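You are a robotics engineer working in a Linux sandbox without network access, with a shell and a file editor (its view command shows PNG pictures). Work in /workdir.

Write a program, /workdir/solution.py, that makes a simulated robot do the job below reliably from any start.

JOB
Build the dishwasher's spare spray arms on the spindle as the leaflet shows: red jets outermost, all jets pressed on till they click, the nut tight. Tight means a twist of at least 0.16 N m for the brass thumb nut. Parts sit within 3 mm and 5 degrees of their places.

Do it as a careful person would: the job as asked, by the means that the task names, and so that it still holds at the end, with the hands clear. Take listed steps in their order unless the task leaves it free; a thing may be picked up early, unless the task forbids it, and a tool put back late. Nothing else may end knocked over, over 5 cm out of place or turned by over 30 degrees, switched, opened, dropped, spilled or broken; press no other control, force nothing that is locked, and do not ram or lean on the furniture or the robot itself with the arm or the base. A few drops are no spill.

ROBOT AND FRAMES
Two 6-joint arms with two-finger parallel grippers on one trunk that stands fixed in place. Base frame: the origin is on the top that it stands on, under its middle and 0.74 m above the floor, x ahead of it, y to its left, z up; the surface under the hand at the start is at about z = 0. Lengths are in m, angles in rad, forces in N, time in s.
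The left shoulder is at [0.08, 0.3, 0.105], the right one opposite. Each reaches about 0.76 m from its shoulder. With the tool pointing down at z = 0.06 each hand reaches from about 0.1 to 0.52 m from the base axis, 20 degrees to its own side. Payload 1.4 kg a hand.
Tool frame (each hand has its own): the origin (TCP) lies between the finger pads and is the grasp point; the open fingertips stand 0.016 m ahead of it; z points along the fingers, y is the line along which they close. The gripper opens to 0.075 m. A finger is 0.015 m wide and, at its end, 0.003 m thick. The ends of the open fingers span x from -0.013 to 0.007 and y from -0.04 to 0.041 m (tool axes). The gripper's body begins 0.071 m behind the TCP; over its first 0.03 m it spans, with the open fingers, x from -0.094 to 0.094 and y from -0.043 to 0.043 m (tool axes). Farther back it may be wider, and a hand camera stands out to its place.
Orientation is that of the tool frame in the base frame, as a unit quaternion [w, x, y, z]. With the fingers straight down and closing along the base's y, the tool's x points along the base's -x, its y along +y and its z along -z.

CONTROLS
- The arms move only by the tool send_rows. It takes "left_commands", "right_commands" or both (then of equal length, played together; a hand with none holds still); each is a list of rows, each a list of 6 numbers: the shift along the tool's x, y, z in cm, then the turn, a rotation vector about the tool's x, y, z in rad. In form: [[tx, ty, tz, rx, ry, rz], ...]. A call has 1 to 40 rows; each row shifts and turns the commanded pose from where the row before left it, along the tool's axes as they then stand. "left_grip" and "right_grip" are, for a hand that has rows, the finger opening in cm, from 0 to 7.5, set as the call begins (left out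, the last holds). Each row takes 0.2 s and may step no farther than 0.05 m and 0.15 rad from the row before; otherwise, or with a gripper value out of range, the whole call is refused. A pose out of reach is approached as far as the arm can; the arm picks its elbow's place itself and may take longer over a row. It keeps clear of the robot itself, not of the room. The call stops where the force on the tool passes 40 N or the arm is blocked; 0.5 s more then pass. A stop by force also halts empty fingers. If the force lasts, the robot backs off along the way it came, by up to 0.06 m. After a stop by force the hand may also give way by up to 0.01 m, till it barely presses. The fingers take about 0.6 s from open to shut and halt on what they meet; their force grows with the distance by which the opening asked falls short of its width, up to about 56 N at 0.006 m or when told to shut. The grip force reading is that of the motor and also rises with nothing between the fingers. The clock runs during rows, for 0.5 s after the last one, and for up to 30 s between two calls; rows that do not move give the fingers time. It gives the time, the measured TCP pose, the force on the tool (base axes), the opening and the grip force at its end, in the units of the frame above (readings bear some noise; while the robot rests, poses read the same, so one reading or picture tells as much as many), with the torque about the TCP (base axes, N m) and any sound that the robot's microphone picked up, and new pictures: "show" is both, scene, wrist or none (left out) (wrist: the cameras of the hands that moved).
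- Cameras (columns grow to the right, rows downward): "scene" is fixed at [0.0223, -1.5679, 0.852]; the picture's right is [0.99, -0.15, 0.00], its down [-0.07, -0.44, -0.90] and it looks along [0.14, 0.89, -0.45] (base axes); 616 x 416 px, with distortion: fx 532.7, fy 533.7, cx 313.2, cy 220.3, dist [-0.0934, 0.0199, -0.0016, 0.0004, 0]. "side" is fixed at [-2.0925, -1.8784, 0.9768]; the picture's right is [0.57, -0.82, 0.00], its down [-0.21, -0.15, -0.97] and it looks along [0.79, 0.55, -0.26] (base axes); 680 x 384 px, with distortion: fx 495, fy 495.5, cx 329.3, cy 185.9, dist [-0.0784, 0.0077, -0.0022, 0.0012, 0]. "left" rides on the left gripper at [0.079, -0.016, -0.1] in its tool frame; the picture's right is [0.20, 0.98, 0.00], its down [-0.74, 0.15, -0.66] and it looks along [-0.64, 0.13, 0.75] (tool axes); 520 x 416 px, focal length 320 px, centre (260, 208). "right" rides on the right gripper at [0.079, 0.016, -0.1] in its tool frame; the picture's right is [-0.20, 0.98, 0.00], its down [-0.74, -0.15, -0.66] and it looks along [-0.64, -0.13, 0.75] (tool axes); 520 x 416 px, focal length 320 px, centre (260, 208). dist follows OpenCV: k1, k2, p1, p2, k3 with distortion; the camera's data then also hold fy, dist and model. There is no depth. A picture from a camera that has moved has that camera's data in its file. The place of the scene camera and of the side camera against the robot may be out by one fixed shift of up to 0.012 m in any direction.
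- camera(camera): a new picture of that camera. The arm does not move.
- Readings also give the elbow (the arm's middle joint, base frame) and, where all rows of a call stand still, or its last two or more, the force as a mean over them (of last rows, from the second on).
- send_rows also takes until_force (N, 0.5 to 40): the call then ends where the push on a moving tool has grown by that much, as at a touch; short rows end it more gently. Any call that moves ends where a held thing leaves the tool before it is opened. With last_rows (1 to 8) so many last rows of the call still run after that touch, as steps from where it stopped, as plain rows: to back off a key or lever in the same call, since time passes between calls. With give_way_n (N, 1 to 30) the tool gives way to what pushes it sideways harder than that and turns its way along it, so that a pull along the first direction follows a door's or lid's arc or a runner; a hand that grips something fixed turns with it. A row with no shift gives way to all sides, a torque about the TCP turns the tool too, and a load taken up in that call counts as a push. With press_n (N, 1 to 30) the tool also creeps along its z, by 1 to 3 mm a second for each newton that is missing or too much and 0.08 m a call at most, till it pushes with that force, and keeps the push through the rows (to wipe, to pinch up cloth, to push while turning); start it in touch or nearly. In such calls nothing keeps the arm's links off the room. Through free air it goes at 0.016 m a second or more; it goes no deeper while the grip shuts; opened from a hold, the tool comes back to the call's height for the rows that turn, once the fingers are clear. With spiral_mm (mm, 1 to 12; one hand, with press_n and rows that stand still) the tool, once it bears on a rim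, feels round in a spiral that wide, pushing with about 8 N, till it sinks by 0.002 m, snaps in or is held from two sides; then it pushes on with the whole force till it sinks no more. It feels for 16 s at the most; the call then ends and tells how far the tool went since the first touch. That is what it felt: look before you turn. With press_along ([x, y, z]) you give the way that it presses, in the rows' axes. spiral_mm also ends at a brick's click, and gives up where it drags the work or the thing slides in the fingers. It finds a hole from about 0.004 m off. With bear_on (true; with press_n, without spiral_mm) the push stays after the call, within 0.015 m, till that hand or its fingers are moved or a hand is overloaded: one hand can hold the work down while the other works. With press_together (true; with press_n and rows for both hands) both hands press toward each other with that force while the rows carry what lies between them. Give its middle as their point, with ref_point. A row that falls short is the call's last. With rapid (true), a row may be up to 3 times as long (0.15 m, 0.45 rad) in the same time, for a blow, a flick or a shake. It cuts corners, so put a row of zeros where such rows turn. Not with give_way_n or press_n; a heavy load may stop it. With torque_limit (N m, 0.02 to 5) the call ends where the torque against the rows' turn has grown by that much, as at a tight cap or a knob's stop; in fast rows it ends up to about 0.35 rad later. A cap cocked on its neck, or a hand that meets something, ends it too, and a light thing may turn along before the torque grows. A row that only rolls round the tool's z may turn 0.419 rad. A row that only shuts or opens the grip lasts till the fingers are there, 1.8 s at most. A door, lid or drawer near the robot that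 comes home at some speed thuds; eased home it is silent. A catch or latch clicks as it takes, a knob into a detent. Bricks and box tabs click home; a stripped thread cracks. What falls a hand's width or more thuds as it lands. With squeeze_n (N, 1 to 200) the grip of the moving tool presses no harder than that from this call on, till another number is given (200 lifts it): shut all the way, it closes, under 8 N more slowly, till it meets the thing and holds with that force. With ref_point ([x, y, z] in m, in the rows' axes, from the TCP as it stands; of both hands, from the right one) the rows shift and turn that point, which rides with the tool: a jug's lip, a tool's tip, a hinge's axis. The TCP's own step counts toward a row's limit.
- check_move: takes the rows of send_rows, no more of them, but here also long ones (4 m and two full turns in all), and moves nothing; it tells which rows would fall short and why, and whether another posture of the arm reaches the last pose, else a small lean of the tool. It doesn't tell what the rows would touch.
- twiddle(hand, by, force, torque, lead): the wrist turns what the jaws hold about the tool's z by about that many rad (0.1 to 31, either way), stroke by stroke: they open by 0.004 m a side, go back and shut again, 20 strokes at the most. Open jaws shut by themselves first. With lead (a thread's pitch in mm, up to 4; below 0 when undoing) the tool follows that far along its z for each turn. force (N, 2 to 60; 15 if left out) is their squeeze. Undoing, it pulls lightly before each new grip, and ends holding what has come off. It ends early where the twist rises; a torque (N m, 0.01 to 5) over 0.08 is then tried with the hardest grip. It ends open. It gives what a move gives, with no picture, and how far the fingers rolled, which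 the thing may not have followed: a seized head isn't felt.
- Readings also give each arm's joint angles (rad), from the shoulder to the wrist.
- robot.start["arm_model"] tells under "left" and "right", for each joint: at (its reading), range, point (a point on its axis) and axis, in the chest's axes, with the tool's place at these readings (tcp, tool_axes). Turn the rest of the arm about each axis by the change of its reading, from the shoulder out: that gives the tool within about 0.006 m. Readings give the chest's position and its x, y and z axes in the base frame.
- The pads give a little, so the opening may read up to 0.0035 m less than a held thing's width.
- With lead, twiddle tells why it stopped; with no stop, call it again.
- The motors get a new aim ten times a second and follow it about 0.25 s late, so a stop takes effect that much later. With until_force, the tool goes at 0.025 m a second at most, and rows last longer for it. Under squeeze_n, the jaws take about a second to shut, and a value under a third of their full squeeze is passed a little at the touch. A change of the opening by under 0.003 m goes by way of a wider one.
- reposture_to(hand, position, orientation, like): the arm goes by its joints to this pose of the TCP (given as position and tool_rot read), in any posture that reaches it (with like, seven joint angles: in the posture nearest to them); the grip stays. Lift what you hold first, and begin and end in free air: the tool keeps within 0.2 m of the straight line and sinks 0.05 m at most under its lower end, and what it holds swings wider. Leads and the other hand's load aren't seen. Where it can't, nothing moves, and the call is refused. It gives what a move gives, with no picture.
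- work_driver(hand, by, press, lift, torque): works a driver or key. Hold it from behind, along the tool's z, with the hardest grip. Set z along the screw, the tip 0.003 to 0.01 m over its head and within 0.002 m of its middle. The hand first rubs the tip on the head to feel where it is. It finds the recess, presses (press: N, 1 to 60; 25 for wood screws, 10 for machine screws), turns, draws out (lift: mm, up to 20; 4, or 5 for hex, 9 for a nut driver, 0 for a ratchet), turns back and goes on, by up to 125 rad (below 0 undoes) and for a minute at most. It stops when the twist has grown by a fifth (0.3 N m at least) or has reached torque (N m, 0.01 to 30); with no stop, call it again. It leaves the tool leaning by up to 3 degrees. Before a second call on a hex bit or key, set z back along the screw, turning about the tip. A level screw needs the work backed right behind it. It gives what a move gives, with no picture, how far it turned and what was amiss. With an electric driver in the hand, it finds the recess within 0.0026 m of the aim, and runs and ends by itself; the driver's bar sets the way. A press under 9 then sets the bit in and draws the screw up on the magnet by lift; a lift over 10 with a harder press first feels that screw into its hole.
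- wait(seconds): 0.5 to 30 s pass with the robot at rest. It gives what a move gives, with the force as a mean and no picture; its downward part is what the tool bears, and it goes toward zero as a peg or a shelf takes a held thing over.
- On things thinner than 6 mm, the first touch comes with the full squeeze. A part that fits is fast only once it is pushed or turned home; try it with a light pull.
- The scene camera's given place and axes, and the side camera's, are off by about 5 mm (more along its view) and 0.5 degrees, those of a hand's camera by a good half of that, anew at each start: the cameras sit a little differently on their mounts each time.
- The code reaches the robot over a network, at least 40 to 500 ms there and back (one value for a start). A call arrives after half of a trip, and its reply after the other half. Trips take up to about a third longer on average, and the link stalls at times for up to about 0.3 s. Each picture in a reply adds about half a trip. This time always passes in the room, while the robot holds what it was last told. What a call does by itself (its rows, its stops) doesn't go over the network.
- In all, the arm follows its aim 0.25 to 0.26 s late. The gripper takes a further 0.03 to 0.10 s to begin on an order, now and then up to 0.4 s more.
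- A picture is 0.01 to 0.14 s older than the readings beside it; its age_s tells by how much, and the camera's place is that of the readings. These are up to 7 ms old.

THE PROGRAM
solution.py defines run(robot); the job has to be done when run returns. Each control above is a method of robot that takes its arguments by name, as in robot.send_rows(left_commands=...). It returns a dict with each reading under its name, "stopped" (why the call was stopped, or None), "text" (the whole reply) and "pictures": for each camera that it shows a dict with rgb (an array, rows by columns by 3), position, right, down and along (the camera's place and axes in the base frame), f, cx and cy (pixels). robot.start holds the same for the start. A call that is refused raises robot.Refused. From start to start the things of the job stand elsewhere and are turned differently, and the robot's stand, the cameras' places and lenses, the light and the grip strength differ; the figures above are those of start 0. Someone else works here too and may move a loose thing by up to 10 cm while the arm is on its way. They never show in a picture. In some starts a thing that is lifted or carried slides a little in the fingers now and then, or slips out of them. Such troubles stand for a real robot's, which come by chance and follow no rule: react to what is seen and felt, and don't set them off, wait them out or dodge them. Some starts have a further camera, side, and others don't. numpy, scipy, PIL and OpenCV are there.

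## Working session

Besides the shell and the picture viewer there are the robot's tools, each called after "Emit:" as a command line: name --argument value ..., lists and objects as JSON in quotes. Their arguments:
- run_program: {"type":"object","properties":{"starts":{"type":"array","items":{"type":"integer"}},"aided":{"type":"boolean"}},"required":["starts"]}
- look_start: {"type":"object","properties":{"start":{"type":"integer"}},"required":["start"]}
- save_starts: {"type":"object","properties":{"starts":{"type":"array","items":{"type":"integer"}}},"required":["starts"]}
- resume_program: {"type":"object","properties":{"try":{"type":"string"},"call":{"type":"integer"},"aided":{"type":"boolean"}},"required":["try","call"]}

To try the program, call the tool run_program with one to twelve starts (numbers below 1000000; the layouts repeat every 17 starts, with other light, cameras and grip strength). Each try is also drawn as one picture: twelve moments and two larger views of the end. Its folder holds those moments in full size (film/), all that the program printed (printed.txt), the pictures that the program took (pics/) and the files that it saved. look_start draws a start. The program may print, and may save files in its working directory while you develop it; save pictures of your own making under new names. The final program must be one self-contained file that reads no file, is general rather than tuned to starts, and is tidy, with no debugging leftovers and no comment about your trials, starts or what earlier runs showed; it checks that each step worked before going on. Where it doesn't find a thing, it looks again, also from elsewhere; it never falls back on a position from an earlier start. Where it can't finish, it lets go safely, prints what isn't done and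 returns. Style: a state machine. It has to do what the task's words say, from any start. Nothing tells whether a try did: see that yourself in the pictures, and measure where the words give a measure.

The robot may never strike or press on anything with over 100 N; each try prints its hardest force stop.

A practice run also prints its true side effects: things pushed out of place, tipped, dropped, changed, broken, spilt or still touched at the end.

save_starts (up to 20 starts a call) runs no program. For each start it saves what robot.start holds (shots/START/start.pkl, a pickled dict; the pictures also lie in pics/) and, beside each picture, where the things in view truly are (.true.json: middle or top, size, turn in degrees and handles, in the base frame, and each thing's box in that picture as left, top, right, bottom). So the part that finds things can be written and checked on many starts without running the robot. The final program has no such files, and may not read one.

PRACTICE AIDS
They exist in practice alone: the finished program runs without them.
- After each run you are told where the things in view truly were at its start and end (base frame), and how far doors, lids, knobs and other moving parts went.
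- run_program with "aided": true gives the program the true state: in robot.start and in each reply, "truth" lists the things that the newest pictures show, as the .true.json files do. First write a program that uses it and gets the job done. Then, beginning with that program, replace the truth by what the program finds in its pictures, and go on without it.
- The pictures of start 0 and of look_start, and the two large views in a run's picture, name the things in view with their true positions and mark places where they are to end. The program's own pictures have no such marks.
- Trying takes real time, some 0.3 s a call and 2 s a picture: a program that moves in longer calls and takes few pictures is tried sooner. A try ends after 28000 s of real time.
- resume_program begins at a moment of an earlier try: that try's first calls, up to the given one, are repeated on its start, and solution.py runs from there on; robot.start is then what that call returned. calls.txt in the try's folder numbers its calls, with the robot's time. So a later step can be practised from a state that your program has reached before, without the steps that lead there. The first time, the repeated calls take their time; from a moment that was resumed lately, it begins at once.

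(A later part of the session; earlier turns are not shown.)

```bash
cd /workdir; head -n 330 src/g_job.py
```

```text
# ---------------------------------------------------------------------------- the job

# Joint postures that together show the bench in reach of a hand; the last is out of the other's way.
SURVEY = np.array([
    [0.0, -0.4, 2.0, 1.1, 1.2, -1.3], [0.8, 0.0, 1.7, 1.4, 1.9, -1.6], [0.7, -0.1, 1.8, 1.35, 1.6, 0.0],
    [0.7, -0.6, 2.1, 1.1, 1.9, 1.2], [0.9, 0.4, 1.0, 1.4, 1.9, 0.9], [0.4, 0.4, 1.2, 1.3, 1.4, 1.3],
    [0.4, 0.2, 1.4, 1.4, 1.3, 1.7], [0.7, 0.2, 1.4, 1.3, 1.2, 1.8], [0.6, -0.1, 1.6, 1.4, 1.3, 1.9],
    [0.3, -0.3, 1.9, 1.4, 1.2, 1.5], [-0.2, 0.0, 1.7, 1.3, 1.1, 1.4], [-0.5, 0.4, 1.1, 1.2, 1.2, 1.8],
    [-0.6, 0.2, 1.1, 1.4, 1.2, 1.9], [-0.7, 0.1, 1.4, 1.4, 1.2, 1.8], [-1.1, -0.3, 1.9, 1.4, 1.1, 1.7],
    [-1.0, -0.2, 1.7, 1.4, 1.2, 1.3], [-1.3, -0.4, 2.0, 1.4, 1.3, 1.8], [-1.4, -0.1, 1.8, 1.4, 1.3, 1.0],
    [-0.9, -0.2, 1.8, 1.4, 1.57, 0.0]])
PARK = SURVEY[-1]
JOINT_STEP = 0.14
AWKWARD = 2.5            # a carry that costs more is better made by way of a free spot
# Where a jet is sent till it clicks: height over its seat and shift along the bar. The soft arm makes
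# about 0.5 N of each millimetre. The sweeps find a nipple that was missed; the last steps lift it off again.
PRESSING = np.array([(-2, 0), (-6, 0), (-10, 0), (-14, 0), (3, 0), (3, 5), (3, -5), (2, 0), (-6, 0), (-14, 0),
                     (2, 0), (2, 8), (2, -8), (2, 0), (-8, 0), (-16, 0), (-22, 0),
                     (-8, 0), (0, 0), (4, 0), (8, 0), (12, 0)]) * 1e-3
# How far aside a part is set down, try by try, till its hole finds the spindle; x is the hand's heading.
PECKS = np.vstack([np.zeros(3), 0.003 * level(np.radians([90, 270, 30, 210, 330, 150]))])


class Stuck(Exception):
    """The job can't go on."""


class Job:
    """The state machine. Each state is a method that returns the next one."""

    def __init__(self, robot):
        self.robot = robot
        self.hands = [Hand(robot, side) for side in ("right", "left")]
        self.bench = Bench(self.hands)
        self.hand = self.hands[0]        # the one at work
        self.window = {}                 # for each hand, a picture masked by its open fingers only
        self.plan = None
        self.hold = None                 # of the part in the hand
        self.blocked = None              # a thing that no hand can get at
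        self.cleared = set()             # things that need no moving aside
        self.doubted = []                # places where a hand came and did not see its part
        self.wanted = None               # weights over the bench of where to search
        self.turning = None
        self.nut_seat = None             # where the hand has to take the nut's foot
        self.lead = np.zeros(3)          # how far the hand is sent beyond it
        self.tight = False
        self.tries = Counter()

    def run(self):
        state = self.survey
        while state is not None:
            try:
                state = state()
            except (Halted, self.robot.Refused) as reason:
                print("stopped:", reason)
                state = self.recover if state != self.give_up else None
            except Stuck as reason:
                print("can't go on:", reason)
                state = self.give_up if state != self.give_up else None
        undone = [kind.name for kind in PARTS if self.bench.missing(kind)] + ["tightening the nut"] * (not self.tight)
        print("not done: " + ", ".join(undone) if undone else "done")

    @property
    def step(self):
        return len(self.bench.stack) + len(self.bench.jets)

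    @property
    def nut(self):
        """Where the nut's foot is, on the thread."""
        return self.nut_seat + self.bench.proud * UP

    def count(self, what, most):
        """Counts a try at something, within the present step of the leaflet."""
        key = what, self.step
        self.tries[key] += 1
        if self.tries[key] > most:
            raise Stuck(f"too many tries at {what}")
        return self.tries[key]

    # -- moving and looking

    def use(self, hand):
        """Makes this the hand at work, with the other one out of its way."""
        if hand is not self.hand:
            self.park()
            self.hand = hand

    def park(self):
        if np.abs(self.hand.aim - PARK).max() > 0.01:
            self.travel(joints=PARK, opening=OPEN)

    def travel(self, pose=None, joints=None, opening=None):
        """Takes the hand up, across, and down to a pose (or to a posture in the open)."""
        hand, obstacles = self.hand, Obstacles(self.bench, self.hand)
        up = column(Body(hand, hand.opening, self.hold), obstacles, *hand.planned(hand.aim), hand.aim)
        body = Body(hand, hand.opening if opening is None else opening, self.hold)
        ends = up[-1], joints if pose is None else column(body, obstacles, *pose)[-1]
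        corners = route(body, obstacles, *ends) or route(body, obstacles, *ends, rolls=(-1.6, -0.8, 0.0, 0.8, 1.6))
        if corners is None:
            hand.troublesome.append(joints if pose is None else hand.solve(*pose)[0])
            raise Halted("no clear way")
        if len(up) > 1:
            hand.glide(up[1:])
        hand.sag = hand.sag / 2
        legs = [polyline([a, b], JOINT_STEP) for a, b in zip(corners, corners[1:]) if a is not b]
        path = np.vstack([np.vstack([leg, leg[-1]]) for leg in legs])
        hand.follow(path, rest=1, opening=opening)
        hand.anchor()
        if pose is not None and np.linalg.norm(hand.settle(*pose, 0.004, 0.003, tries=2, spacing=0.01)) > 0.012:
            hand.abandon_move()
            hand.anchor()
            raise Halted("the arm strays from its way")

    def held_corners(self):
        position, axes = self.hand.now()
        return None if self.hold is None else position + self.hold.corners() @ axes.T

    def look(self, expected=None):
        shot = self.hand.shot()
        self.bench.observe(shot, self.held_corners(), expected)
        self.bench.adjust(2)
        return shot.locate()

    def look_at(self, points, weights):
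        """Takes a picture from where it shows the most of these points."""
        view = plan_view(self.bench, self.window, points, weights, self.count("looking", 60))
        if view is None:
            raise Stuck("no place to look from")
        self.use(view[0])
        self.travel(joints=view[1], opening=OPEN)
        return self.look()

    def rise(self, opening):
        """Lets go, and goes straight up as far as is needed and possible."""
        hand, self.hold = self.hand, None
        hand.grip(opening)
        hand.glide(column(Body(hand, opening), Obstacles(self.bench, hand), *hand.planned(hand.aim), hand.aim), 6)

    def measure_hold(self, shot, loose):
        """Corrects the hold by where a picture shows the part. Gives the shift, or None if it doesn't sit as it should."""
        hold, kind = self.hold, self.hold.kind
        position, axes = self.hand.pose(shot.prepare().joints)
        upward, pivot = axes @ hold.axes[:, 2], position + axes @ GRASP_POINT
        top = position + axes @ hold.foot + kind.height * upward
        fitted, quality = trace_part(shot, kind, top, 0.005 if kind.is_jet else 0.006, upward, 0.03)
        swings = [] if kind.is_jet else [rotation(angle * axes[:, 1]) for angle in (-0.3, 0.3)]
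        swung = [trace_part(shot, kind, pivot + turn @ (top - pivot), 0.006, turn @ upward, 0.03)[1] for turn in swings]
        if quality < 0.52 or max(swung, default=0) > quality + 0.03:
            return None
        shift = shot.shift_onto(shot.project(fitted), top, loose)
        hold.foot = hold.foot + shift @ axes
        hold.foot[1] = np.clip(hold.foot[1], -0.0008, 0.0008)
        if kind.is_arm:
            yaw = hold.yaw(axes)
            found, score = bar_yaw(shot, kind, top + shift, yaw + np.radians(np.arange(-20, 20, 0.4)))
            if score > 0.4:
                hold.axes = hold.axes @ rotation((found - yaw) * UP)
        return shift

    def sight_goal(self, shot):
        """Where the held part's foot has to go, as this hand sees it from close by."""
        bench, goal = self.bench, self.plan.goal
        if goal.nipple:
            (arm, distance), top = goal.nipple, bench.nipple(*goal.nipple)
            pixel, swing = find_nipple(shot, arm, top), 15 * distance * level(bench.yaws[arm] + np.pi / 2)
            return top - NIPPLE * UP + (0 if pixel is None else shot.shift_onto(pixel, top, swing))
        foot, last = bench.axis(self.hold.kind.seat), bench.spindle.sightings[-1]
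        if last.joints is not shot.joints:
            return foot
        return foot + shot.shift_onto(last.bearing * shot.focal + shot.centre, bench.spindle.top + last.lift * UP)

    def holding(self):
        """Whether the fingers are as far apart as the planned hold has them."""
        return -0.004 < self.hand.opening - self.plan.hold.width < 0.002

    def held_foot(self):
        position, axes = self.hand.now()
        return position + axes @ self.hold.foot

    def over_goal(self, height, offset=0.0):
        """The tool's pose that has the held part's foot this far above its goal."""
        return self.hold.tool_pose(self.plan.goal.foot + height * UP + offset, self.plan.place_yaw)

    def hand_relative(self, offsets):
        """Offsets along and across the hand's heading, in base axes."""
        return offsets @ rotation(heading_of(self.hand.now()[1]) * UP).T

    # -- states: finding out

    def survey(self):
        self.count("the survey", 3)
        for hand in self.hands:
            if np.abs(hand.aim - hand.chain.home).max() < 0.05:
                lifts = hand.now()[0] + np.array([[0, 0, 0.02], [0, 0, 0.04], [-0.01, 0, 0.06]])
                hand.follow(hand.solve(lifts, tool_axes(0.0, np.array([0.05, 0.2, 0.35])), hand.joints)[0])
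                hand.anchor()
        self.hands[1].follow(polyline([self.hands[1].aim, PARK], JOINT_STEP))
        shots = []
        for hand in self.hands:
            for posture in SURVEY:
                hand.follow(polyline([hand.aim, posture], JOINT_STEP), rest=2)
                shots.append(hand.shot())
            self.window[hand] = copy(shots[-1]).prepare()
            self.window[hand].clear = cv2.erode(self.window[hand].clear, np.ones((41, 41)), borderValue=0)
        return self.choose if self.bench.survey(shots) else self.survey

    def search(self):
        """Looks where a part is most likely to be, and wherever no picture has shown the bench yet."""
        points = self.bench.axis(0) + BENCH_GRID
        if self.wanted is None:
            self.wanted = self.bench.unseen + 0.02
            if self.doubted:
                self.wanted += 4 * np.exp(-(np.linalg.norm((points - self.doubted[-1])[:, :2], axis=1) / 0.1) ** 2)
            self.wanted *= (np.min([np.linalg.norm(points - h.chain.shoulder, axis=1) for h in self.hands], 0) < 0.66) & \
                (points[:, 0] > 0.03)
        shot = self.look_at(points, self.wanted)
        self.wanted *= np.where(shot.shows(points), 0.15, 1)
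        self.wanted *= np.where(replace(self.window[self.hand], place=shot.place, axes=shot.axes).shows(points), 0.6, 1)
        return self.choose

    def choose(self):
        """Decides what comes next."""
        bench = self.bench
        kind = next((kind for kind in PARTS if bench.missing(kind)), None)
        if kind is None:
            return self.inspect if self.tight else self.reach_nut
        fallen = [thing for thing in bench.loose() if thing.kind.fallen is kind]
        if not bench.loose(kind) and not fallen:
            return self.search
        if kind is WIDE and any(len(bench.loose(k)) < bench.missing(k) for k in PARTS) and self.tries["stocktaking"] < 8:
            self.tries["stocktaking"] += 1
            return self.search
        self.wanted = None
        self.count("the " + kind.name, 40)
        if not bench.loose(kind):
            self.blocked, self.plan = fallen[0], plan_upending(bench, fallen[0])
            return self.unblock if self.plan is None else self.fetch
        if kind is WIDE and self.plan_clearing():
            return self.fetch
        tolerance = 0.035 if kind in (BUSH, NUT) else 0.15
        astray = [arm for arm in bench.yaws if abs(bench.astray(arm)) > tolerance and self.tries[arm, kind] < 4]
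        later = bench.foreseen(kind) if astray else bench
        self.plan = plan_fitting(later, bench.loose(kind)[:bench.missing(kind)], goals_for(later, kind))
        leaning = bench.leans(self.plan.thing)
        if self.plan.cost > AWKWARD or leaning:
            relay = plan_relay(bench, self.plan.thing, self.plan.goal.nipple)
            if relay is not None and (relay.cost < self.plan.cost or leaning):
                self.plan = relay
                return self.fetch
        if self.plan.cost == np.inf:
            self.blocked = self.plan.thing
            return self.unblock
        if astray:
            self.tries[astray[0], kind] += 1
            self.turning = astray[0], bench.astray(astray[0])
            return self.turn_arm
        return self.fetch

    def unblock(self):
        """No hand can get at a part: looks at it closely, then turns the arms away or moves a neighbour aside."""
        bench, thing = self.bench, self.blocked
        if self.count(f"getting at the {thing.kind.name}", 10) % 3 != 1:
            yaws = plan_unblocking(bench, thing)
            if yaws is not None:
                self.turning = max(((arm, yaws[arm] - bench.yaws[arm]) for arm in yaws), key=lambda turn: abs(turn[1]))
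                return self.turn_arm
            for other in sorted(bench.loose(), key=thing.gap):
                if other is not thing and thing.gap(other) < 0.06:
                    self.plan = plan_upending(bench, other) if other.kind.fallen else plan_relay(bench, other)
                    if self.plan is not None:
                        return self.fetch
        self.look_at(circle(thing.top, 0.03, count=8)[0], np.ones(8))
        return self.choose

    def plan_clearing(self):
        """Plans to move aside a part that the arms would hinder once they are on. False if there is none."""
        for kind in PARTS[PARTS.index(WIDE) + 1:]:
            later = self.bench.foreseen(kind)
            things = [thing for thing in self.bench.loose(kind)[:kind.count] if thing not in self.cleared]
            plans = carries(later, things, goals_for(later, kind)) if things else {}
            for thing in things:
                cost = min(plan.cost for plan in plans.values() if plan.thing is thing)
                self.plan = plan_relay(self.bench, thing) if cost > AWKWARD else None
                if self.plan is not None and self.plan.cost < cost + 1:
                    return True
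                self.cleared.add(thing)
        return False

    # -- states: carrying

    def fetch(self):
        """Goes above the part, and makes sure that it still lies there."""
        plan, thing = self.plan, self.plan.thing
        self.use(plan.hand)
        top, yaw = thing.top.copy(), thing.yaw
        self.travel(plan.hold.tool_pose(thing.foot + HOVER * UP, plan.pick_yaw), opening=plan.opening)
        shot = self.look(thing)
        if thing.misses == np.inf:
            print(f"the {thing.kind.name} doesn't lie as it seemed to")
            return self.choose
        if not thing.seen_in(shot.joints) and all(np.linalg.norm(top - place) > 0.01 for place in self.doubted):
            print(f"the {thing.kind.name} isn't where it was")
            self.doubted.append(top)
            self.bench.strike_off(thing)
            return self.choose
        joints = self.hand.solve(*plan.hold.tool_pose(thing.foot, plan.pick_yaw))[0]
        clear = Obstacles(self.bench, self.hand, thing).clearance(*Body(self.hand, plan.opening).at(joints))
        turned = abs(wrap(thing.yaw - yaw, np.pi)) > 0.1 if thing.kind.is_arm else abs(wrap(thing.yaw - yaw)) > 0.3
        if np.linalg.norm(thing.top - top) > 0.005 or turned or clear < 0.001:
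            return self.choose
        return self.grasp

    def grasp(self):
        hand, plan, thing = self.hand, self.plan, self.plan.thing
        position, axes = plan.hold.tool_pose(thing.foot, plan.pick_yaw)
        hand.settle(position + (thing.kind.height - thing.kind.grip + 0.002) * UP, axes, 0.002, 0.003, tries=2)
        arrived = hand.settle(position, axes, 0.0012, 0.0012, tries=4)[2] < 0.004
        position, axes = hand.now()
        if arrived:
            hand.grip(0)
        self.bench.strike_off(thing)
        if not self.holding():
            print(f"the fingers didn't get the {thing.kind.name}")
            self.doubted.append(thing.top)
            self.rise(plan.opening)
            self.look()
            return self.choose
        if plan.release is not None:
```

```bash
cd /workdir; tail -n +331 src/g_job.py
```

```text
            self.hold = plan.release
            return self.upend
        self.hold = replace(plan.hold, foot=(thing.foot - position) @ axes * [1, 0, 1], lean=0.0,
                            axes=axes.T @ rotation(plan.pick_yaw * UP) @ rotation([plan.hold.lean, 0, 0]))
        self.measure_hold(hand.shot(), 0.8 * UP)
        if plan.goal.nipple and self.hold.fingertips < 0.002 and self.tries[thing] < 3:
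            # So deep in the fingers, a jet can't click: they would land on the bar first.
            self.tries[thing] += 1
            thing.top = self.held_foot() + thing.kind.height * UP
            self.hold = None
            hand.grip(plan.opening)
            return self.grasp
        plan.hold = replace(plan.hold, lean=0.0)
        return self.carry

    def carry(self):
        """Brings the part above its goal, and looks at both."""
        self.count("carrying", 30)
        plan, kind = self.plan, self.hold.kind
        if plan.goal.nipple:
            plan.goal.foot = self.bench.nipple(*plan.goal.nipple) - NIPPLE * UP
        cost, plan.place_yaw = place_options(self.bench, self.hand, [self.hold], plan.goal)[0]
        if cost == np.inf:
            return self.find_spot
        planned = plan.goal.foot
        self.travel(self.over_goal(plan.goal.hover))
        shot = self.look()
        if not self.holding():
            return self.recover
        shift = self.measure_hold(shot, 2 * UP)
        if plan.goal.aside:
            return self.put_down
        if shift is None:
            print(f"the {kind.name} has shifted in the fingers")
            return self.find_spot
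        plan.goal.foot = self.sight_goal(shot)
        if np.linalg.norm(plan.goal.foot - planned) > 0.01:
            return self.carry
        return self.press if kind.is_jet else self.start_nut if kind is NUT else self.thread

    def upend(self):
        """Brings a fallen part above a free spot, and tilts it on the way."""
        self.count("carrying", 30)
        self.travel(self.over_goal(self.plan.goal.hover))
        return self.put_down

    def find_spot(self):
        """The part can't be fitted as it is held, so it is to be put down."""
        for spot in free_spots(self.bench, self.hold.kind):
            if place_options(self.bench, self.hand, [self.hold], spot)[0][0] < np.inf:
                self.plan.goal = spot
                return self.carry
        raise Stuck("no free spot on the mat")

    def put_down(self):
        kind, foot = self.hold.kind, self.plan.goal.foot
        self.hand.settle(*self.over_goal(0.0), 0.003, 0.0012, tries=2, spacing=0.004)
        self.rise(2 * kind.radius + ROOMY)
        self.look()
        if all(np.linalg.norm(thing.foot - foot) > 0.02 for thing in self.bench.loose()):
            self.doubted.append(foot)
        return self.choose

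    # -- states: fitting

    def thread(self):
        """Lowers a part over the spindle's tip and shoulder to its seat."""
        hand, kind, bench = self.hand, self.hold.kind, self.bench
        heights = np.array([SPINDLE_TIP + 0.004, SHOULDER + 0.004, SHOULDER - 0.009, kind.seat + 0.003]) - kind.seat
        offset = 0.0
        hand.settle(*self.over_goal(heights[0]), 0.001, 0.003)
        for above, below in zip(heights, heights[1:]):
            sag = hand.sag
            for attempt, offset in enumerate(offset + self.hand_relative(PECKS)):
                if attempt:
                    hand.sag = sag
                    hand.settle(*self.over_goal(above, offset), 0.001, 0.003, tries=2)
                if hand.settle(*self.over_goal(below, offset), 0.002, 0.003, tries=2)[2] < 0.004:
                    break
            else:
                print(f"the {kind.name} doesn't slide down")
                hand.sag = sag
                return self.back_off("threading")
        if not self.holding():
            return self.recover
        bench.stack.append(kind)
        if kind.is_arm:
            bench.yaws[kind] = self.plan.place_yaw
        self.rise(2 * kind.radius + ROOMY)
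        return self.check_stack

    def back_off(self, what):
        """Lifts a part that didn't go on, for another try; each second time, it is put down and gripped anew."""
        self.hand.glide(self.hand.line(*self.over_goal(self.plan.goal.hover), 0.005))
        return self.carry if self.count(what, 11) % 2 else self.find_spot

    def check_stack(self):
        """Makes sure by a picture that the last part sits on the spindle."""
        bench, shot = self.bench, self.look()
        top = bench.axis(bench.stack_sections()[-1][2])
        for _ in range(3):
            if bench.spindle.seen_in(shot.joints):
                return self.choose
            shot = self.look_at(circle(top, 0.02, count=8)[0] + 0.01 * UP, np.ones(8))
        if not bench.spindle.seen_in(shot.joints):
            print(f"the {bench.stack[-1].name} isn't on the spindle")
            bench.yaws.pop(bench.stack.pop(), None)
            self.tight = False
            self.doubted.append(top)
        return self.choose

    def press(self):
        """Presses a jet onto its nipple till it clicks."""
        hand, kind, goal = self.hand, self.hold.kind, self.plan.goal
        along = np.sign(goal.nipple[1]) * level(self.bench.yaws[goal.nipple[0]])
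        # The arm tips outward under the push, and slanted fingers let the jet sit back a little.
        goal.foot = goal.foot + 0.0007 * along + self.hand_relative([0.0007, 0, 0])
        hand.settle(*self.over_goal(NIPPLE + 0.003), 0.001, 0.002)
        for height, shift in PRESSING:
            hand.glide(hand.line(*self.over_goal(height, shift * along), 0.002), calming=3)
            if hand.clicked:
                return self.leave_jet
        print(f"the {kind.name} didn't click")
        return self.back_off("pressing")

    def leave_jet(self):
        """Eases the push on a jet that has clicked, and lets go of it, unless it is heard to pop off again."""
        hand, kind, goal = self.hand, self.hold.kind, self.plan.goal
        position, axes = hand.now()
        hand.glide(hand.line(position - max((self.held_foot() - goal.foot)[2], 0) * UP, axes, 0.005))
        hand.grip(2 * kind.radius + ROOMY)
        if not hand.clicked:
            print(f"the {kind.name} has popped off again")
            hand.grip(0)
            return self.back_off("pressing")
        hand.clicked = False
        self.bench.jets[goal.nipple] = kind
        self.rise(2 * kind.radius + ROOMY)
        self.look()
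        return self.choose

    def turn_arm(self):
        """Turns an arm on the spindle, with a finger on each side of its bar."""
        bench, (arm, angle) = self.bench, self.turning
        self.count("turning the arms", 20)
        for angle in np.clip(angle, -0.8, 0.8) * np.array([1, 0.5, 0.25]):
            if (found := plan_turn(bench, arm, angle)) is not None:
                break
        else:
            print(f"no hand can turn the {arm.name} just now")
            return self.choose
        (hand, hold), target, foot = found, bench.yaws[arm] + angle, bench.axis(arm.seat)
        self.use(hand)
        planned, width = bench.yaws[arm], 2 * arm.half_width
        self.travel(hold.tool_pose(foot + 0.03 * UP, planned), opening=width + ROOMY)
        self.look()
        if abs(bench.yaws[arm] - planned) > 0.06:
            return self.choose
        hand.settle(*hold.tool_pose(foot, bench.yaws[arm]), 0.002, 0.002, tries=2)
        arc = np.linspace(bench.yaws[arm], target, int(abs(angle) / 0.04) + 3)
        hand.glide(hand.solve(*hold.tool_pose(foot, np.r_[[arc[0]] * 3, arc]), hand.aim)[0], opening=width + 0.002)
        hand.settle(*hold.tool_pose(foot, target), 0.0008, 0.002)
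        hand.grip(0, squeeze=12)      # takes up the slack
        bench.yaws[arm] = target
        self.rise(width + ROOMY)
        self.look()
        return self.choose

    def nut_arc(self, hold, foot, turn):
        """Joint waypoints that take the hand round the nut, to this far clockwise from a stroke's beginning."""
        done = wrap(self.plan.place_yaw - hold.yaw(self.hand.planned(self.hand.aim)[1]))
        turns = np.linspace(done, turn, int(abs(turn - done) / 0.12) + 2)[1:]
        return self.hand.solve(*hold.tool_pose(foot, self.plan.place_yaw - turns))[0]

    def start_nut(self):
        """Presses the nut lightly on the spindle's tip and turns it, till a light pull shows that the thread has it."""
        hand, goal, on_tip = self.hand, self.plan.goal, SPINDLE_TIP - NUT.seat
        for offset in self.hand_relative(PECKS + [0.001, 0, 0]):      # slanted fingers let it sit back a little
            hand.settle(*self.over_goal(on_tip + 0.004, offset), 0.0008, 0.002)
            hand.glide(hand.line(*self.over_goal(on_tip - 0.009, offset), 0.002), calming=3)
            hand.follow(self.nut_arc(self.hold, goal.foot + offset + (on_tip - 0.013) * UP, YAWS[STROKE]), rest=1)
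            (position, axes), foot = hand.now(), self.held_foot()
            hand.glide(hand.line(position + 0.012 * UP, axes, 0.004), calming=3)
            if not self.holding():
                return self.recover
            if (self.held_foot() - foot)[2] < 0.005:
                break
            hand.follow(self.nut_arc(self.hold, goal.foot + (on_tip + 0.009) * UP, 0.0))
        else:
            print("the thread didn't take the nut")
            return self.back_off("starting the nut")
        self.nut_seat = goal.foot + (foot - goal.foot + offset) * [0.5, 0.5, 0]
        self.bench.stack.append(NUT)
        self.bench.proud = NUT_CATCHES - NUT.seat
        self.hold = None
        hand.glide(hand.line(position, axes, 0.005))
        return self.screw

    def reach_nut(self):
        """Brings the open fingers round the nut on its thread again."""
        plan = self.plan
        self.use(plan.hand)
        self.travel(plan.hold.tool_pose(self.nut + 0.02 * UP, plan.place_yaw), opening=2 * NUT.radius + ROOMY)
        self.hand.settle(*plan.hold.tool_pose(self.nut, plan.place_yaw))
        return self.tighten

    def regrip_nut(self):
        """Opens, goes back to a stroke's beginning, and learns how far the hand trails on that way."""
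        hand, hold = self.hand, self.plan.hold
        hand.forget_sag()
        hand.follow(np.vstack([[hand.aim] * 3, self.nut_arc(hold, self.nut + self.lead, 0.0)]), rest=1,
                    opening=2 * NUT.radius + ROOMY)
        position, axes = hand.now()
        miss = position + axes @ hold.foot - self.nut
        self.lead = np.clip(self.lead - 0.4 * miss, -0.005, 0.005)
        if np.abs(miss).max() > 0.003:
            hand.settle(*hold.tool_pose(self.nut, self.plan.place_yaw), 0.0025, 0.002)
            hand.forget_sag()
        return miss

    def screw(self):
        """Runs the nut down by one stroke, with a grip that slips when it bears."""
        hand = self.hand
        self.count("screwing the nut down", 45)
        self.bench.proud = max(0.0, self.bench.proud - NUT_PITCH * YAWS[STROKE] / (2 * np.pi))
        self.regrip_nut()
        stroke = self.nut_arc(self.plan.hold, self.nut + min(self.lead[2], 0) * UP, YAWS[STROKE])
        hand.follow(np.vstack([[hand.aim] * 5, stroke]), rest=1, opening=0, squeeze_n=35)
        if not self.holding():
            raise Halted("the fingers lost the nut")
        return self.tighten if hand.twist > 0.24 else self.screw

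    def tighten(self):
        """Turns the nut on with the full grip, a little at a time, till the twist is well over what is asked."""
        self.regrip_nut()
        self.hand.grip(0)
        for turn in np.arange(0.055, 1.1, 0.055):
            self.hand.follow(self.nut_arc(self.plan.hold, self.nut, turn), rest=2)
            if self.hand.twist > 0.45:
                self.tight, self.bench.proud = True, 0.0
                self.rise(2 * NUT.radius + ROOMY)
                return self.check_stack
        return self.screw

    # -- states: ending

    def inspect(self):
        """A last look at how the arms stand."""
        bench = self.bench
        for arm in reversed(bench.yaws):
            while arm not in bench.arms_seen:
                swings = [0.0] if self.count(f"seeing the {arm.name}", 16) % 2 else [0.0, 0.8, 1.6, 2.4]
                points = [bench.nipple(arm, d, bench.yaws[arm] + swing) for d in arm.nipples for swing in swings]
                self.look_at(points + 0.012 * UP, np.ones(len(points)))
            if abs(bench.astray(arm)) > 0.02 and self.tries[arm, None] < 4:
                self.tries[arm, None] += 1
                self.turning = arm, bench.astray(arm)
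                return self.turn_arm
        self.park()
        return None

    def recover(self):
        """After a stop or a slip: finds out what the hand holds, and goes on from there."""
        self.count("recovering", 10)
        if self.bench.spindle is None:
            return self.survey
        self.hand.forget_sag()
        if self.hold is not None and self.hand.clicked:
            return self.leave_jet
        if self.hold is not None and self.holding():
            return self.upend if self.hold.kind.fallen else self.carry
        if self.hold is not None:
            print(f"the {self.hold.kind.name} has slipped from the fingers")
            self.doubted.append(self.held_foot())
        self.rise(min(OPEN, max(self.hand.opening + SNUG, 0.045 if NUT in self.bench.stack else 0.03)))
        if NUT in self.bench.stack:
            return self.check_stack
        self.look()
        return self.choose

    def give_up(self):
        """Puts down what the hand holds, on a free spot or else where it is, and takes the hand clear."""
        self.tries.clear()
        if self.hold is not None:
            with suppress(Halted, Stuck):
                self.find_spot()
                self.carry()
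        if self.hold is not None:
            self.plan.goal = Goal(self.held_foot() * [1, 1, 0] + MAT * UP, HOVER, aside=True)
            self.plan.place_yaw = self.hold.yaw(self.hand.now()[1])
            self.put_down()
        if self.bench.spindle is not None:
            self.rise(min(OPEN, self.hand.opening + SNUG))
            self.park()
        return None


def run(robot):
    Job(robot).run()
```

```bash
cd /workdir; cat src/c_parts.py; cat dev/rec.py
```

```text
# ---------------------------------------------------------------------------- the kit

@dataclass(frozen=True)
class Kind:
    """A kind of part: a round body with a hole, and for the two arms a bar with nipples."""
    name: str
    radius: float
    height: float
    hole: float
    count: int = 1
    seat: float = 0.0            # height of its foot once it is built in
    grip: float = 0.003          # how far above its foot the fingers end
    half_length: float = 0.0
    half_width: float = 0.0
    half_top: float = 0.0        # the bar's sides are rounded; its flat top is this wide
    nipples: tuple = ()
    nipple_radius: float = 0.0
    shades: tuple = (0, 256)     # how bright a grey part's top may look
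    fallen: "Kind" = None        # if this stands for a part that has fallen over: that part's kind

    @property
    def is_arm(self):
        return self.half_length > 0

    @property
    def is_jet(self):
        return self.count > 1

    @property
    def holes(self):
        """Radii of the openings in its foot and in its top."""
        return 0.52 * self.radius if self.is_jet else self.hole, self.hole

    @property
    def sections(self):
        """Its round body as cylinders: the radius, and the heights of both ends above its foot."""
        if self.is_jet:
            return (self.radius, 0.0005, 0.007), (0.97 * self.radius, 0.007, 0.0117), (0.56 * self.radius, 0.0146, 0.015)
        if self is NUT:
            return (0.0094, 0.0, 0.005), (self.radius, 0.005, self.height)
        return ((self.radius, 0.0, self.height),)


MAT = 0.003
NIPPLE = 0.008                   # how far a nipple stands up from its bar
SPINDLE = Kind("spindle", 0.045, 0.006, 0.0175, shades=(25, 125))
SHOULDER, SPINDLE_TIP = 0.099, 0.111          # between them is the thread
SPINDLE_SECTIONS = ((0.045, 0.003, 0.009), (0.0175, 0.009, 0.029), (0.0067, 0.029, SHOULDER), (0.004, SHOULDER, SPINDLE_TIP))
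RING = Kind("slide ring", 0.0171, 0.009, 0.007, seat=0.029, grip=0.0015, shades=(120, 256))
WIDE = Kind("wide wash arm", 0.0219, 0.026, 0.007, seat=0.038, grip=0.008, half_length=0.149, half_width=0.014,
            half_top=0.012, nipples=(-0.131, -0.093, -0.055, 0.055, 0.093, 0.131), nipple_radius=0.004, shades=(60, 200))
BLUE = Kind("blue wash jet", 0.009, 0.015, 0.002, count=4, grip=0.005)
RED = Kind("red drive jet", 0.009, 0.015, 0.002, count=2, grip=0.005)
BUSH = Kind("spacer bush", 0.0127, 0.016, 0.008, seat=0.064, shades=(10, 105))
THIN = Kind("thin rinse arm", 0.0158, 0.020, 0.007, seat=0.080, grip=0.004, half_length=0.13, half_width=0.008,
            half_top=0.0075, nipples=(-0.112, -0.061, 0.061, 0.112), nipple_radius=0.0026, shades=(60, 200))
YELLOW = Kind("yellow rinse jet", 0.007, 0.015, 0.0016, count=4, grip=0.005)
NUT = Kind("brass thumb nut", 0.0157, 0.015, 0.004, seat=0.100, grip=0.005)
PARTS = (RING, WIDE, BLUE, RED, BUSH, THIN, YELLOW, NUT)
# After a fall, a small part may lie on its side (its yaw is then where its top points) or upside down.
ON_SIDE = {kind: Kind(kind.name + " on its side", kind.radius, 2 * kind.radius, 0.0, half_width=kind.height / 2,
                      grip=max(kind.radius - 0.006, 0.002), fallen=kind) for kind in PARTS if not kind.is_arm}
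UPTURNED = {kind: Kind("upturned " + kind.name, kind.radius, kind.height, 0.0, grip=0.002, fallen=kind)
            for kind in (BLUE, RED, YELLOW, NUT)}
WANTED_YAW = {WIDE: np.pi / 2, THIN: 0.0}
JET_PLACES = {BLUE: [(WIDE, d) for d in WIDE.nipples[1:-1]],
              RED: [(WIDE, WIDE.nipples[0]), (WIDE, WIDE.nipples[-1])],
              YELLOW: [(THIN, d) for d in THIN.nipples]}
NUT_PITCH, NUT_CATCHES = 0.00125, 0.1065      # the height of its foot when the thread takes it


# ======================= DEV ONLY =======================
import pickle as _pk, time as _tm, functools as _ft, traceback as _tb
np.set_printoptions(precision=1,suppress=True,linewidth=200)
_NM={RING:'slide ring',WIDE:'wide wash arm',BUSH:'spacer bush',THIN:'thin rinse arm',NUT:'brass thumb nut',BLUE:'wash jet',RED:'drive jet',YELLOW:'rinse jet'}
_LOG=open('log.txt','w')
def _log(*a): _LOG.write(' '.join(map(str,a))+'\n'); _LOG.flush()
class Recorder:
    def __init__(s,r): s._r=r; s.start=r.start; s.Refused=r.Refused; s.log=[('start',{},s.strip(r.start))]; s.n=0; s.last=r.start; s.truth=[]; s.clock=0
    def strip(s,d): return {k:({c:{a:b for a,b in p.items() if a!='rgb'} for c,p in v.items()} if k=='pictures' else v) for k,v in d.items() if k!='text' or d.get('stopped') or d.get('heard')}
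    def __getattr__(s,name):
        def call(**kw):
            s.n+=1
            try: d=getattr(s._r,name)(**kw)
            except s.Refused as e: s.log.append((name,None,str(e))); raise
            s.log.append((name,{k:(len(v) if k.endswith('commands') else v) for k,v in kw.items()},s.strip(d))); s.last=d; s.clock=d.get('clock',s.clock)
            if d.get('pictures'): s.truth=d.get('truth',[])
            if d.get('heard') or d.get('stopped'): _log('      #%d'%s.n,'HEARD',d.get('heard'),'STOP',d.get('stopped'))
            return d
        return call
    def dump(s): _pk.dump(s.log,open('calls.pkl','wb'))
def _near(rob,kind,centre):
    c=[t for t in rob.truth if t['name']==_NM[kind.fallen or kind]]
    if not c: return ''
    t=min(c,key=lambda t:np.linalg.norm(t['centre']-centre)); return 'true-believed %s tilt %s yaw %s'%(1000*(np.array(t['centre'])-centre),t['tilt'],t['yaw'])
def _wrap(cls,name,after):
    f=getattr(cls,name)
    @_ft.wraps(f)
    def g(self,*a,**k):
        r=f(self,*a,**k); after(self,r,*a,**k); return r
    setattr(cls,name,g)
def _state(name):
    f=getattr(Job,name)
    @_ft.wraps(f)
    def g(self):
        _log('#%d t=%.0f cpu=%.0f'%(self.robot.n,self.robot.clock,_tm.process_time()),name.upper()); 
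        if name=='choose' and self.hold is None:
            rb=self.robot; self.robot=None
            for h in self.hands: h.robot=None
            try: _pk.dump(_plain(self),open('job_%03d.pkl'%rb.n,'wb'))
            finally:
                self.robot=rb
                for h in self.hands: h.robot=rb
        r=f(self); p=self.plan
        if name=='choose' and r==self.fetch: _log('   plan',p.thing.kind.name,p.hand.side,'cost %.1f tilt %.2f open %.0f'%(p.cost,p.hold.tilt,p.opening*1e3),'at',p.thing.top*1e3,'yaw %.0f'%np.degrees(p.pick_yaw),'->',p.goal.foot*1e3,'aside'*p.goal.aside)
        if name=='choose' and r==self.turn_arm: _log('   turn',self.turning[0].name,'%.1f'%np.degrees(self.turning[1]))
        if name=='fetch': _log('   ',_near(self.robot,p.thing.kind,p.thing.top-p.thing.kind.height/2*UP))
        return r
    setattr(Job,name,g)
import io as _io
_KINDS={k.name:k for k in PARTS+(SPINDLE,*ON_SIDE.values(),*UPTURNED.values())}
class _P(_pk.Pickler):
    def persistent_id(s,o):
        if isinstance(o,Kind): return ('kind',o.name)
        if isinstance(o,type) and o.__name__ in globals() and globals()[o.__name__] is o and o.__module__==Job.__module__: return ('class',o.__name__)
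    def reducer_override(s,o):
        if type(o).__module__==Job.__module__ and not isinstance(o,(type,Kind)) and hasattr(o,'__dict__') and not callable(o):
            import copyreg; return copyreg._reconstructor,(type(o),object,None),dict(o.__dict__)
        return NotImplemented
class _U(_pk.Unpickler):
    def persistent_load(s,p): return _KINDS[p[1]] if p[0]=='kind' else globals()[p[1]]
def _plain(job):
    j=copy(job); j.window={h:replace(w,rgb=None,tones=None,clear=np.packbits(w.clear>.5)) for h,w in job.window.items()}; b=_io.BytesIO(); _P(b).dump(j); return b.getvalue()
def _restore(path):
    j=_U(_io.BytesIO(_pk.load(open(path,'rb')))).load()
    for w in j.window.values(): w.clear=np.unpackbits(w.clear).reshape(416,520).astype(np.float32)
    return j
for _n in [n for n in 'survey search choose fetch grasp carry find_spot put_down thread check_stack press leave_jet turn_arm start_nut unblock reach_nut tighten inspect recover give_up upend tumble nudge'.split() if hasattr(Job,n)]: _state(_n)
_wrap(Hand,'settle',lambda h,r,p,*a,**k:_log('      settle #%d z %.0f miss'%(h.robot.n,p[2]*1e3),r*1e3,'sag',(h.sag*1e3).round()))
def _mh(j,r,shot,loose):
    p,R=j.hand.pose(shot.joints); h=j.hold; _log('      held #%d'%j.robot.n,'shift',None if r is None else r@R*1e3,'foot',h.foot*1e3,'w %.1f'%(j.hand.opening*1e3),_near(j.robot,h.kind,p+R@(h.foot+h.kind.height/2*h.axes[:,2])))
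_wrap(Job,'measure_hold',_mh)
def _lk(j,shot,*a):
    b=j.bench; sp=[s for s in b.spindle.sightings if s.joints is shot.joints]
    _log('      look #%d'%j.robot.n,'spindle',[(1e3*(s.at_height(b.spindle.top[2]+s.lift)-b.spindle.top)[:2],round(s.quality,2)) for s in sp],'arms',[(a.name[:4],round(float(np.degrees(b.yaws[a])),1),[(t['yaw'],t['tilt']) for t in j.robot.truth if t['name']==a.name]) for a in b.arms_seen],'new',[(t.kind.name,t.top*1e3) for t in b.things if len(t.sightings)==1 and t.seen_in(shot.joints)])
_wrap(Job,'look',_lk)
_wrap(Job,'regrip_nut',lambda j,r:_log('      regrip #%d z %.1f'%(j.robot.n,j.nut[2]*1e3),r*1e3,'twist before',j.robot.log[-2][2].get(j.hand.side+'_wrist_torque'),'w',j.robot.log[-2][2].get(j.hand.side+'_width')))
_wrap(Job,'held_foot',lambda j,r:j.hold.kind is NUT and _log('      nutfoot #%d'%j.robot.n,(r-j.plan.goal.foot)*1e3))
_LINKS={}; _GL=[]
_wrap(Hand,'shot',lambda h,r:_LINKS.__setitem__(h.robot.n,r.joints))
_g=Hand.glide
def _glide(h,path,calming=0,opening=None):
    before=h.joints; _g(h,path,calming,opening); _GL.append((h.robot.n,h.side,len(path),calming,before,h.aim,h.sag,h.joints,h.opening))
Hand.glide=_glide
def _sg(j,r,shot):
    g=j.plan.goal; o=''
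    if g.nipple:
        a,d=g.nipple; T=[t for t in j.robot.truth if t['name']==a.name]; m=j.bench.nipple(a,d)-NIPPLE*UP
        if T: o='true-goal %s'%(1e3*(min((np.array(T[0]['centre'][:2]+[r[2]*0+a.seat+a.height-NIPPLE])+s*d*level(np.radians(T[0]['yaw'])) for s in(1,-1)),key=lambda p:np.linalg.norm(p-r))-r))
    else: m=j.bench.axis(j.hold.kind.seat)
    _log('      goal shift',(r-m)*1e3,o)
_wrap(Job,'sight_goal',_sg)
_print=print
def print(*a): _log('!!!',*a); _print(*a)
RESUME=None
def run(robot):
    robot=Recorder(robot)
    try:
        if RESUME:
            job=_restore(RESUME); job.robot=robot; robot.n=int(RESUME.split('_')[-1][:-4])
            for h in job.hands: h.robot=robot
            job.survey=job.choose
        else: job=Job(robot)
        job.run(); _print('clock',robot.clock,'cpu %.0f'%_tm.process_time(),'calls',robot.n)
    except Exception: _log(_tb.format_exc()); raise
    finally: robot.dump(); _pk.dump(_LINKS,open('links.pkl','wb')); _pk.dump(_GL,open('glides.pkl','wb'))
```

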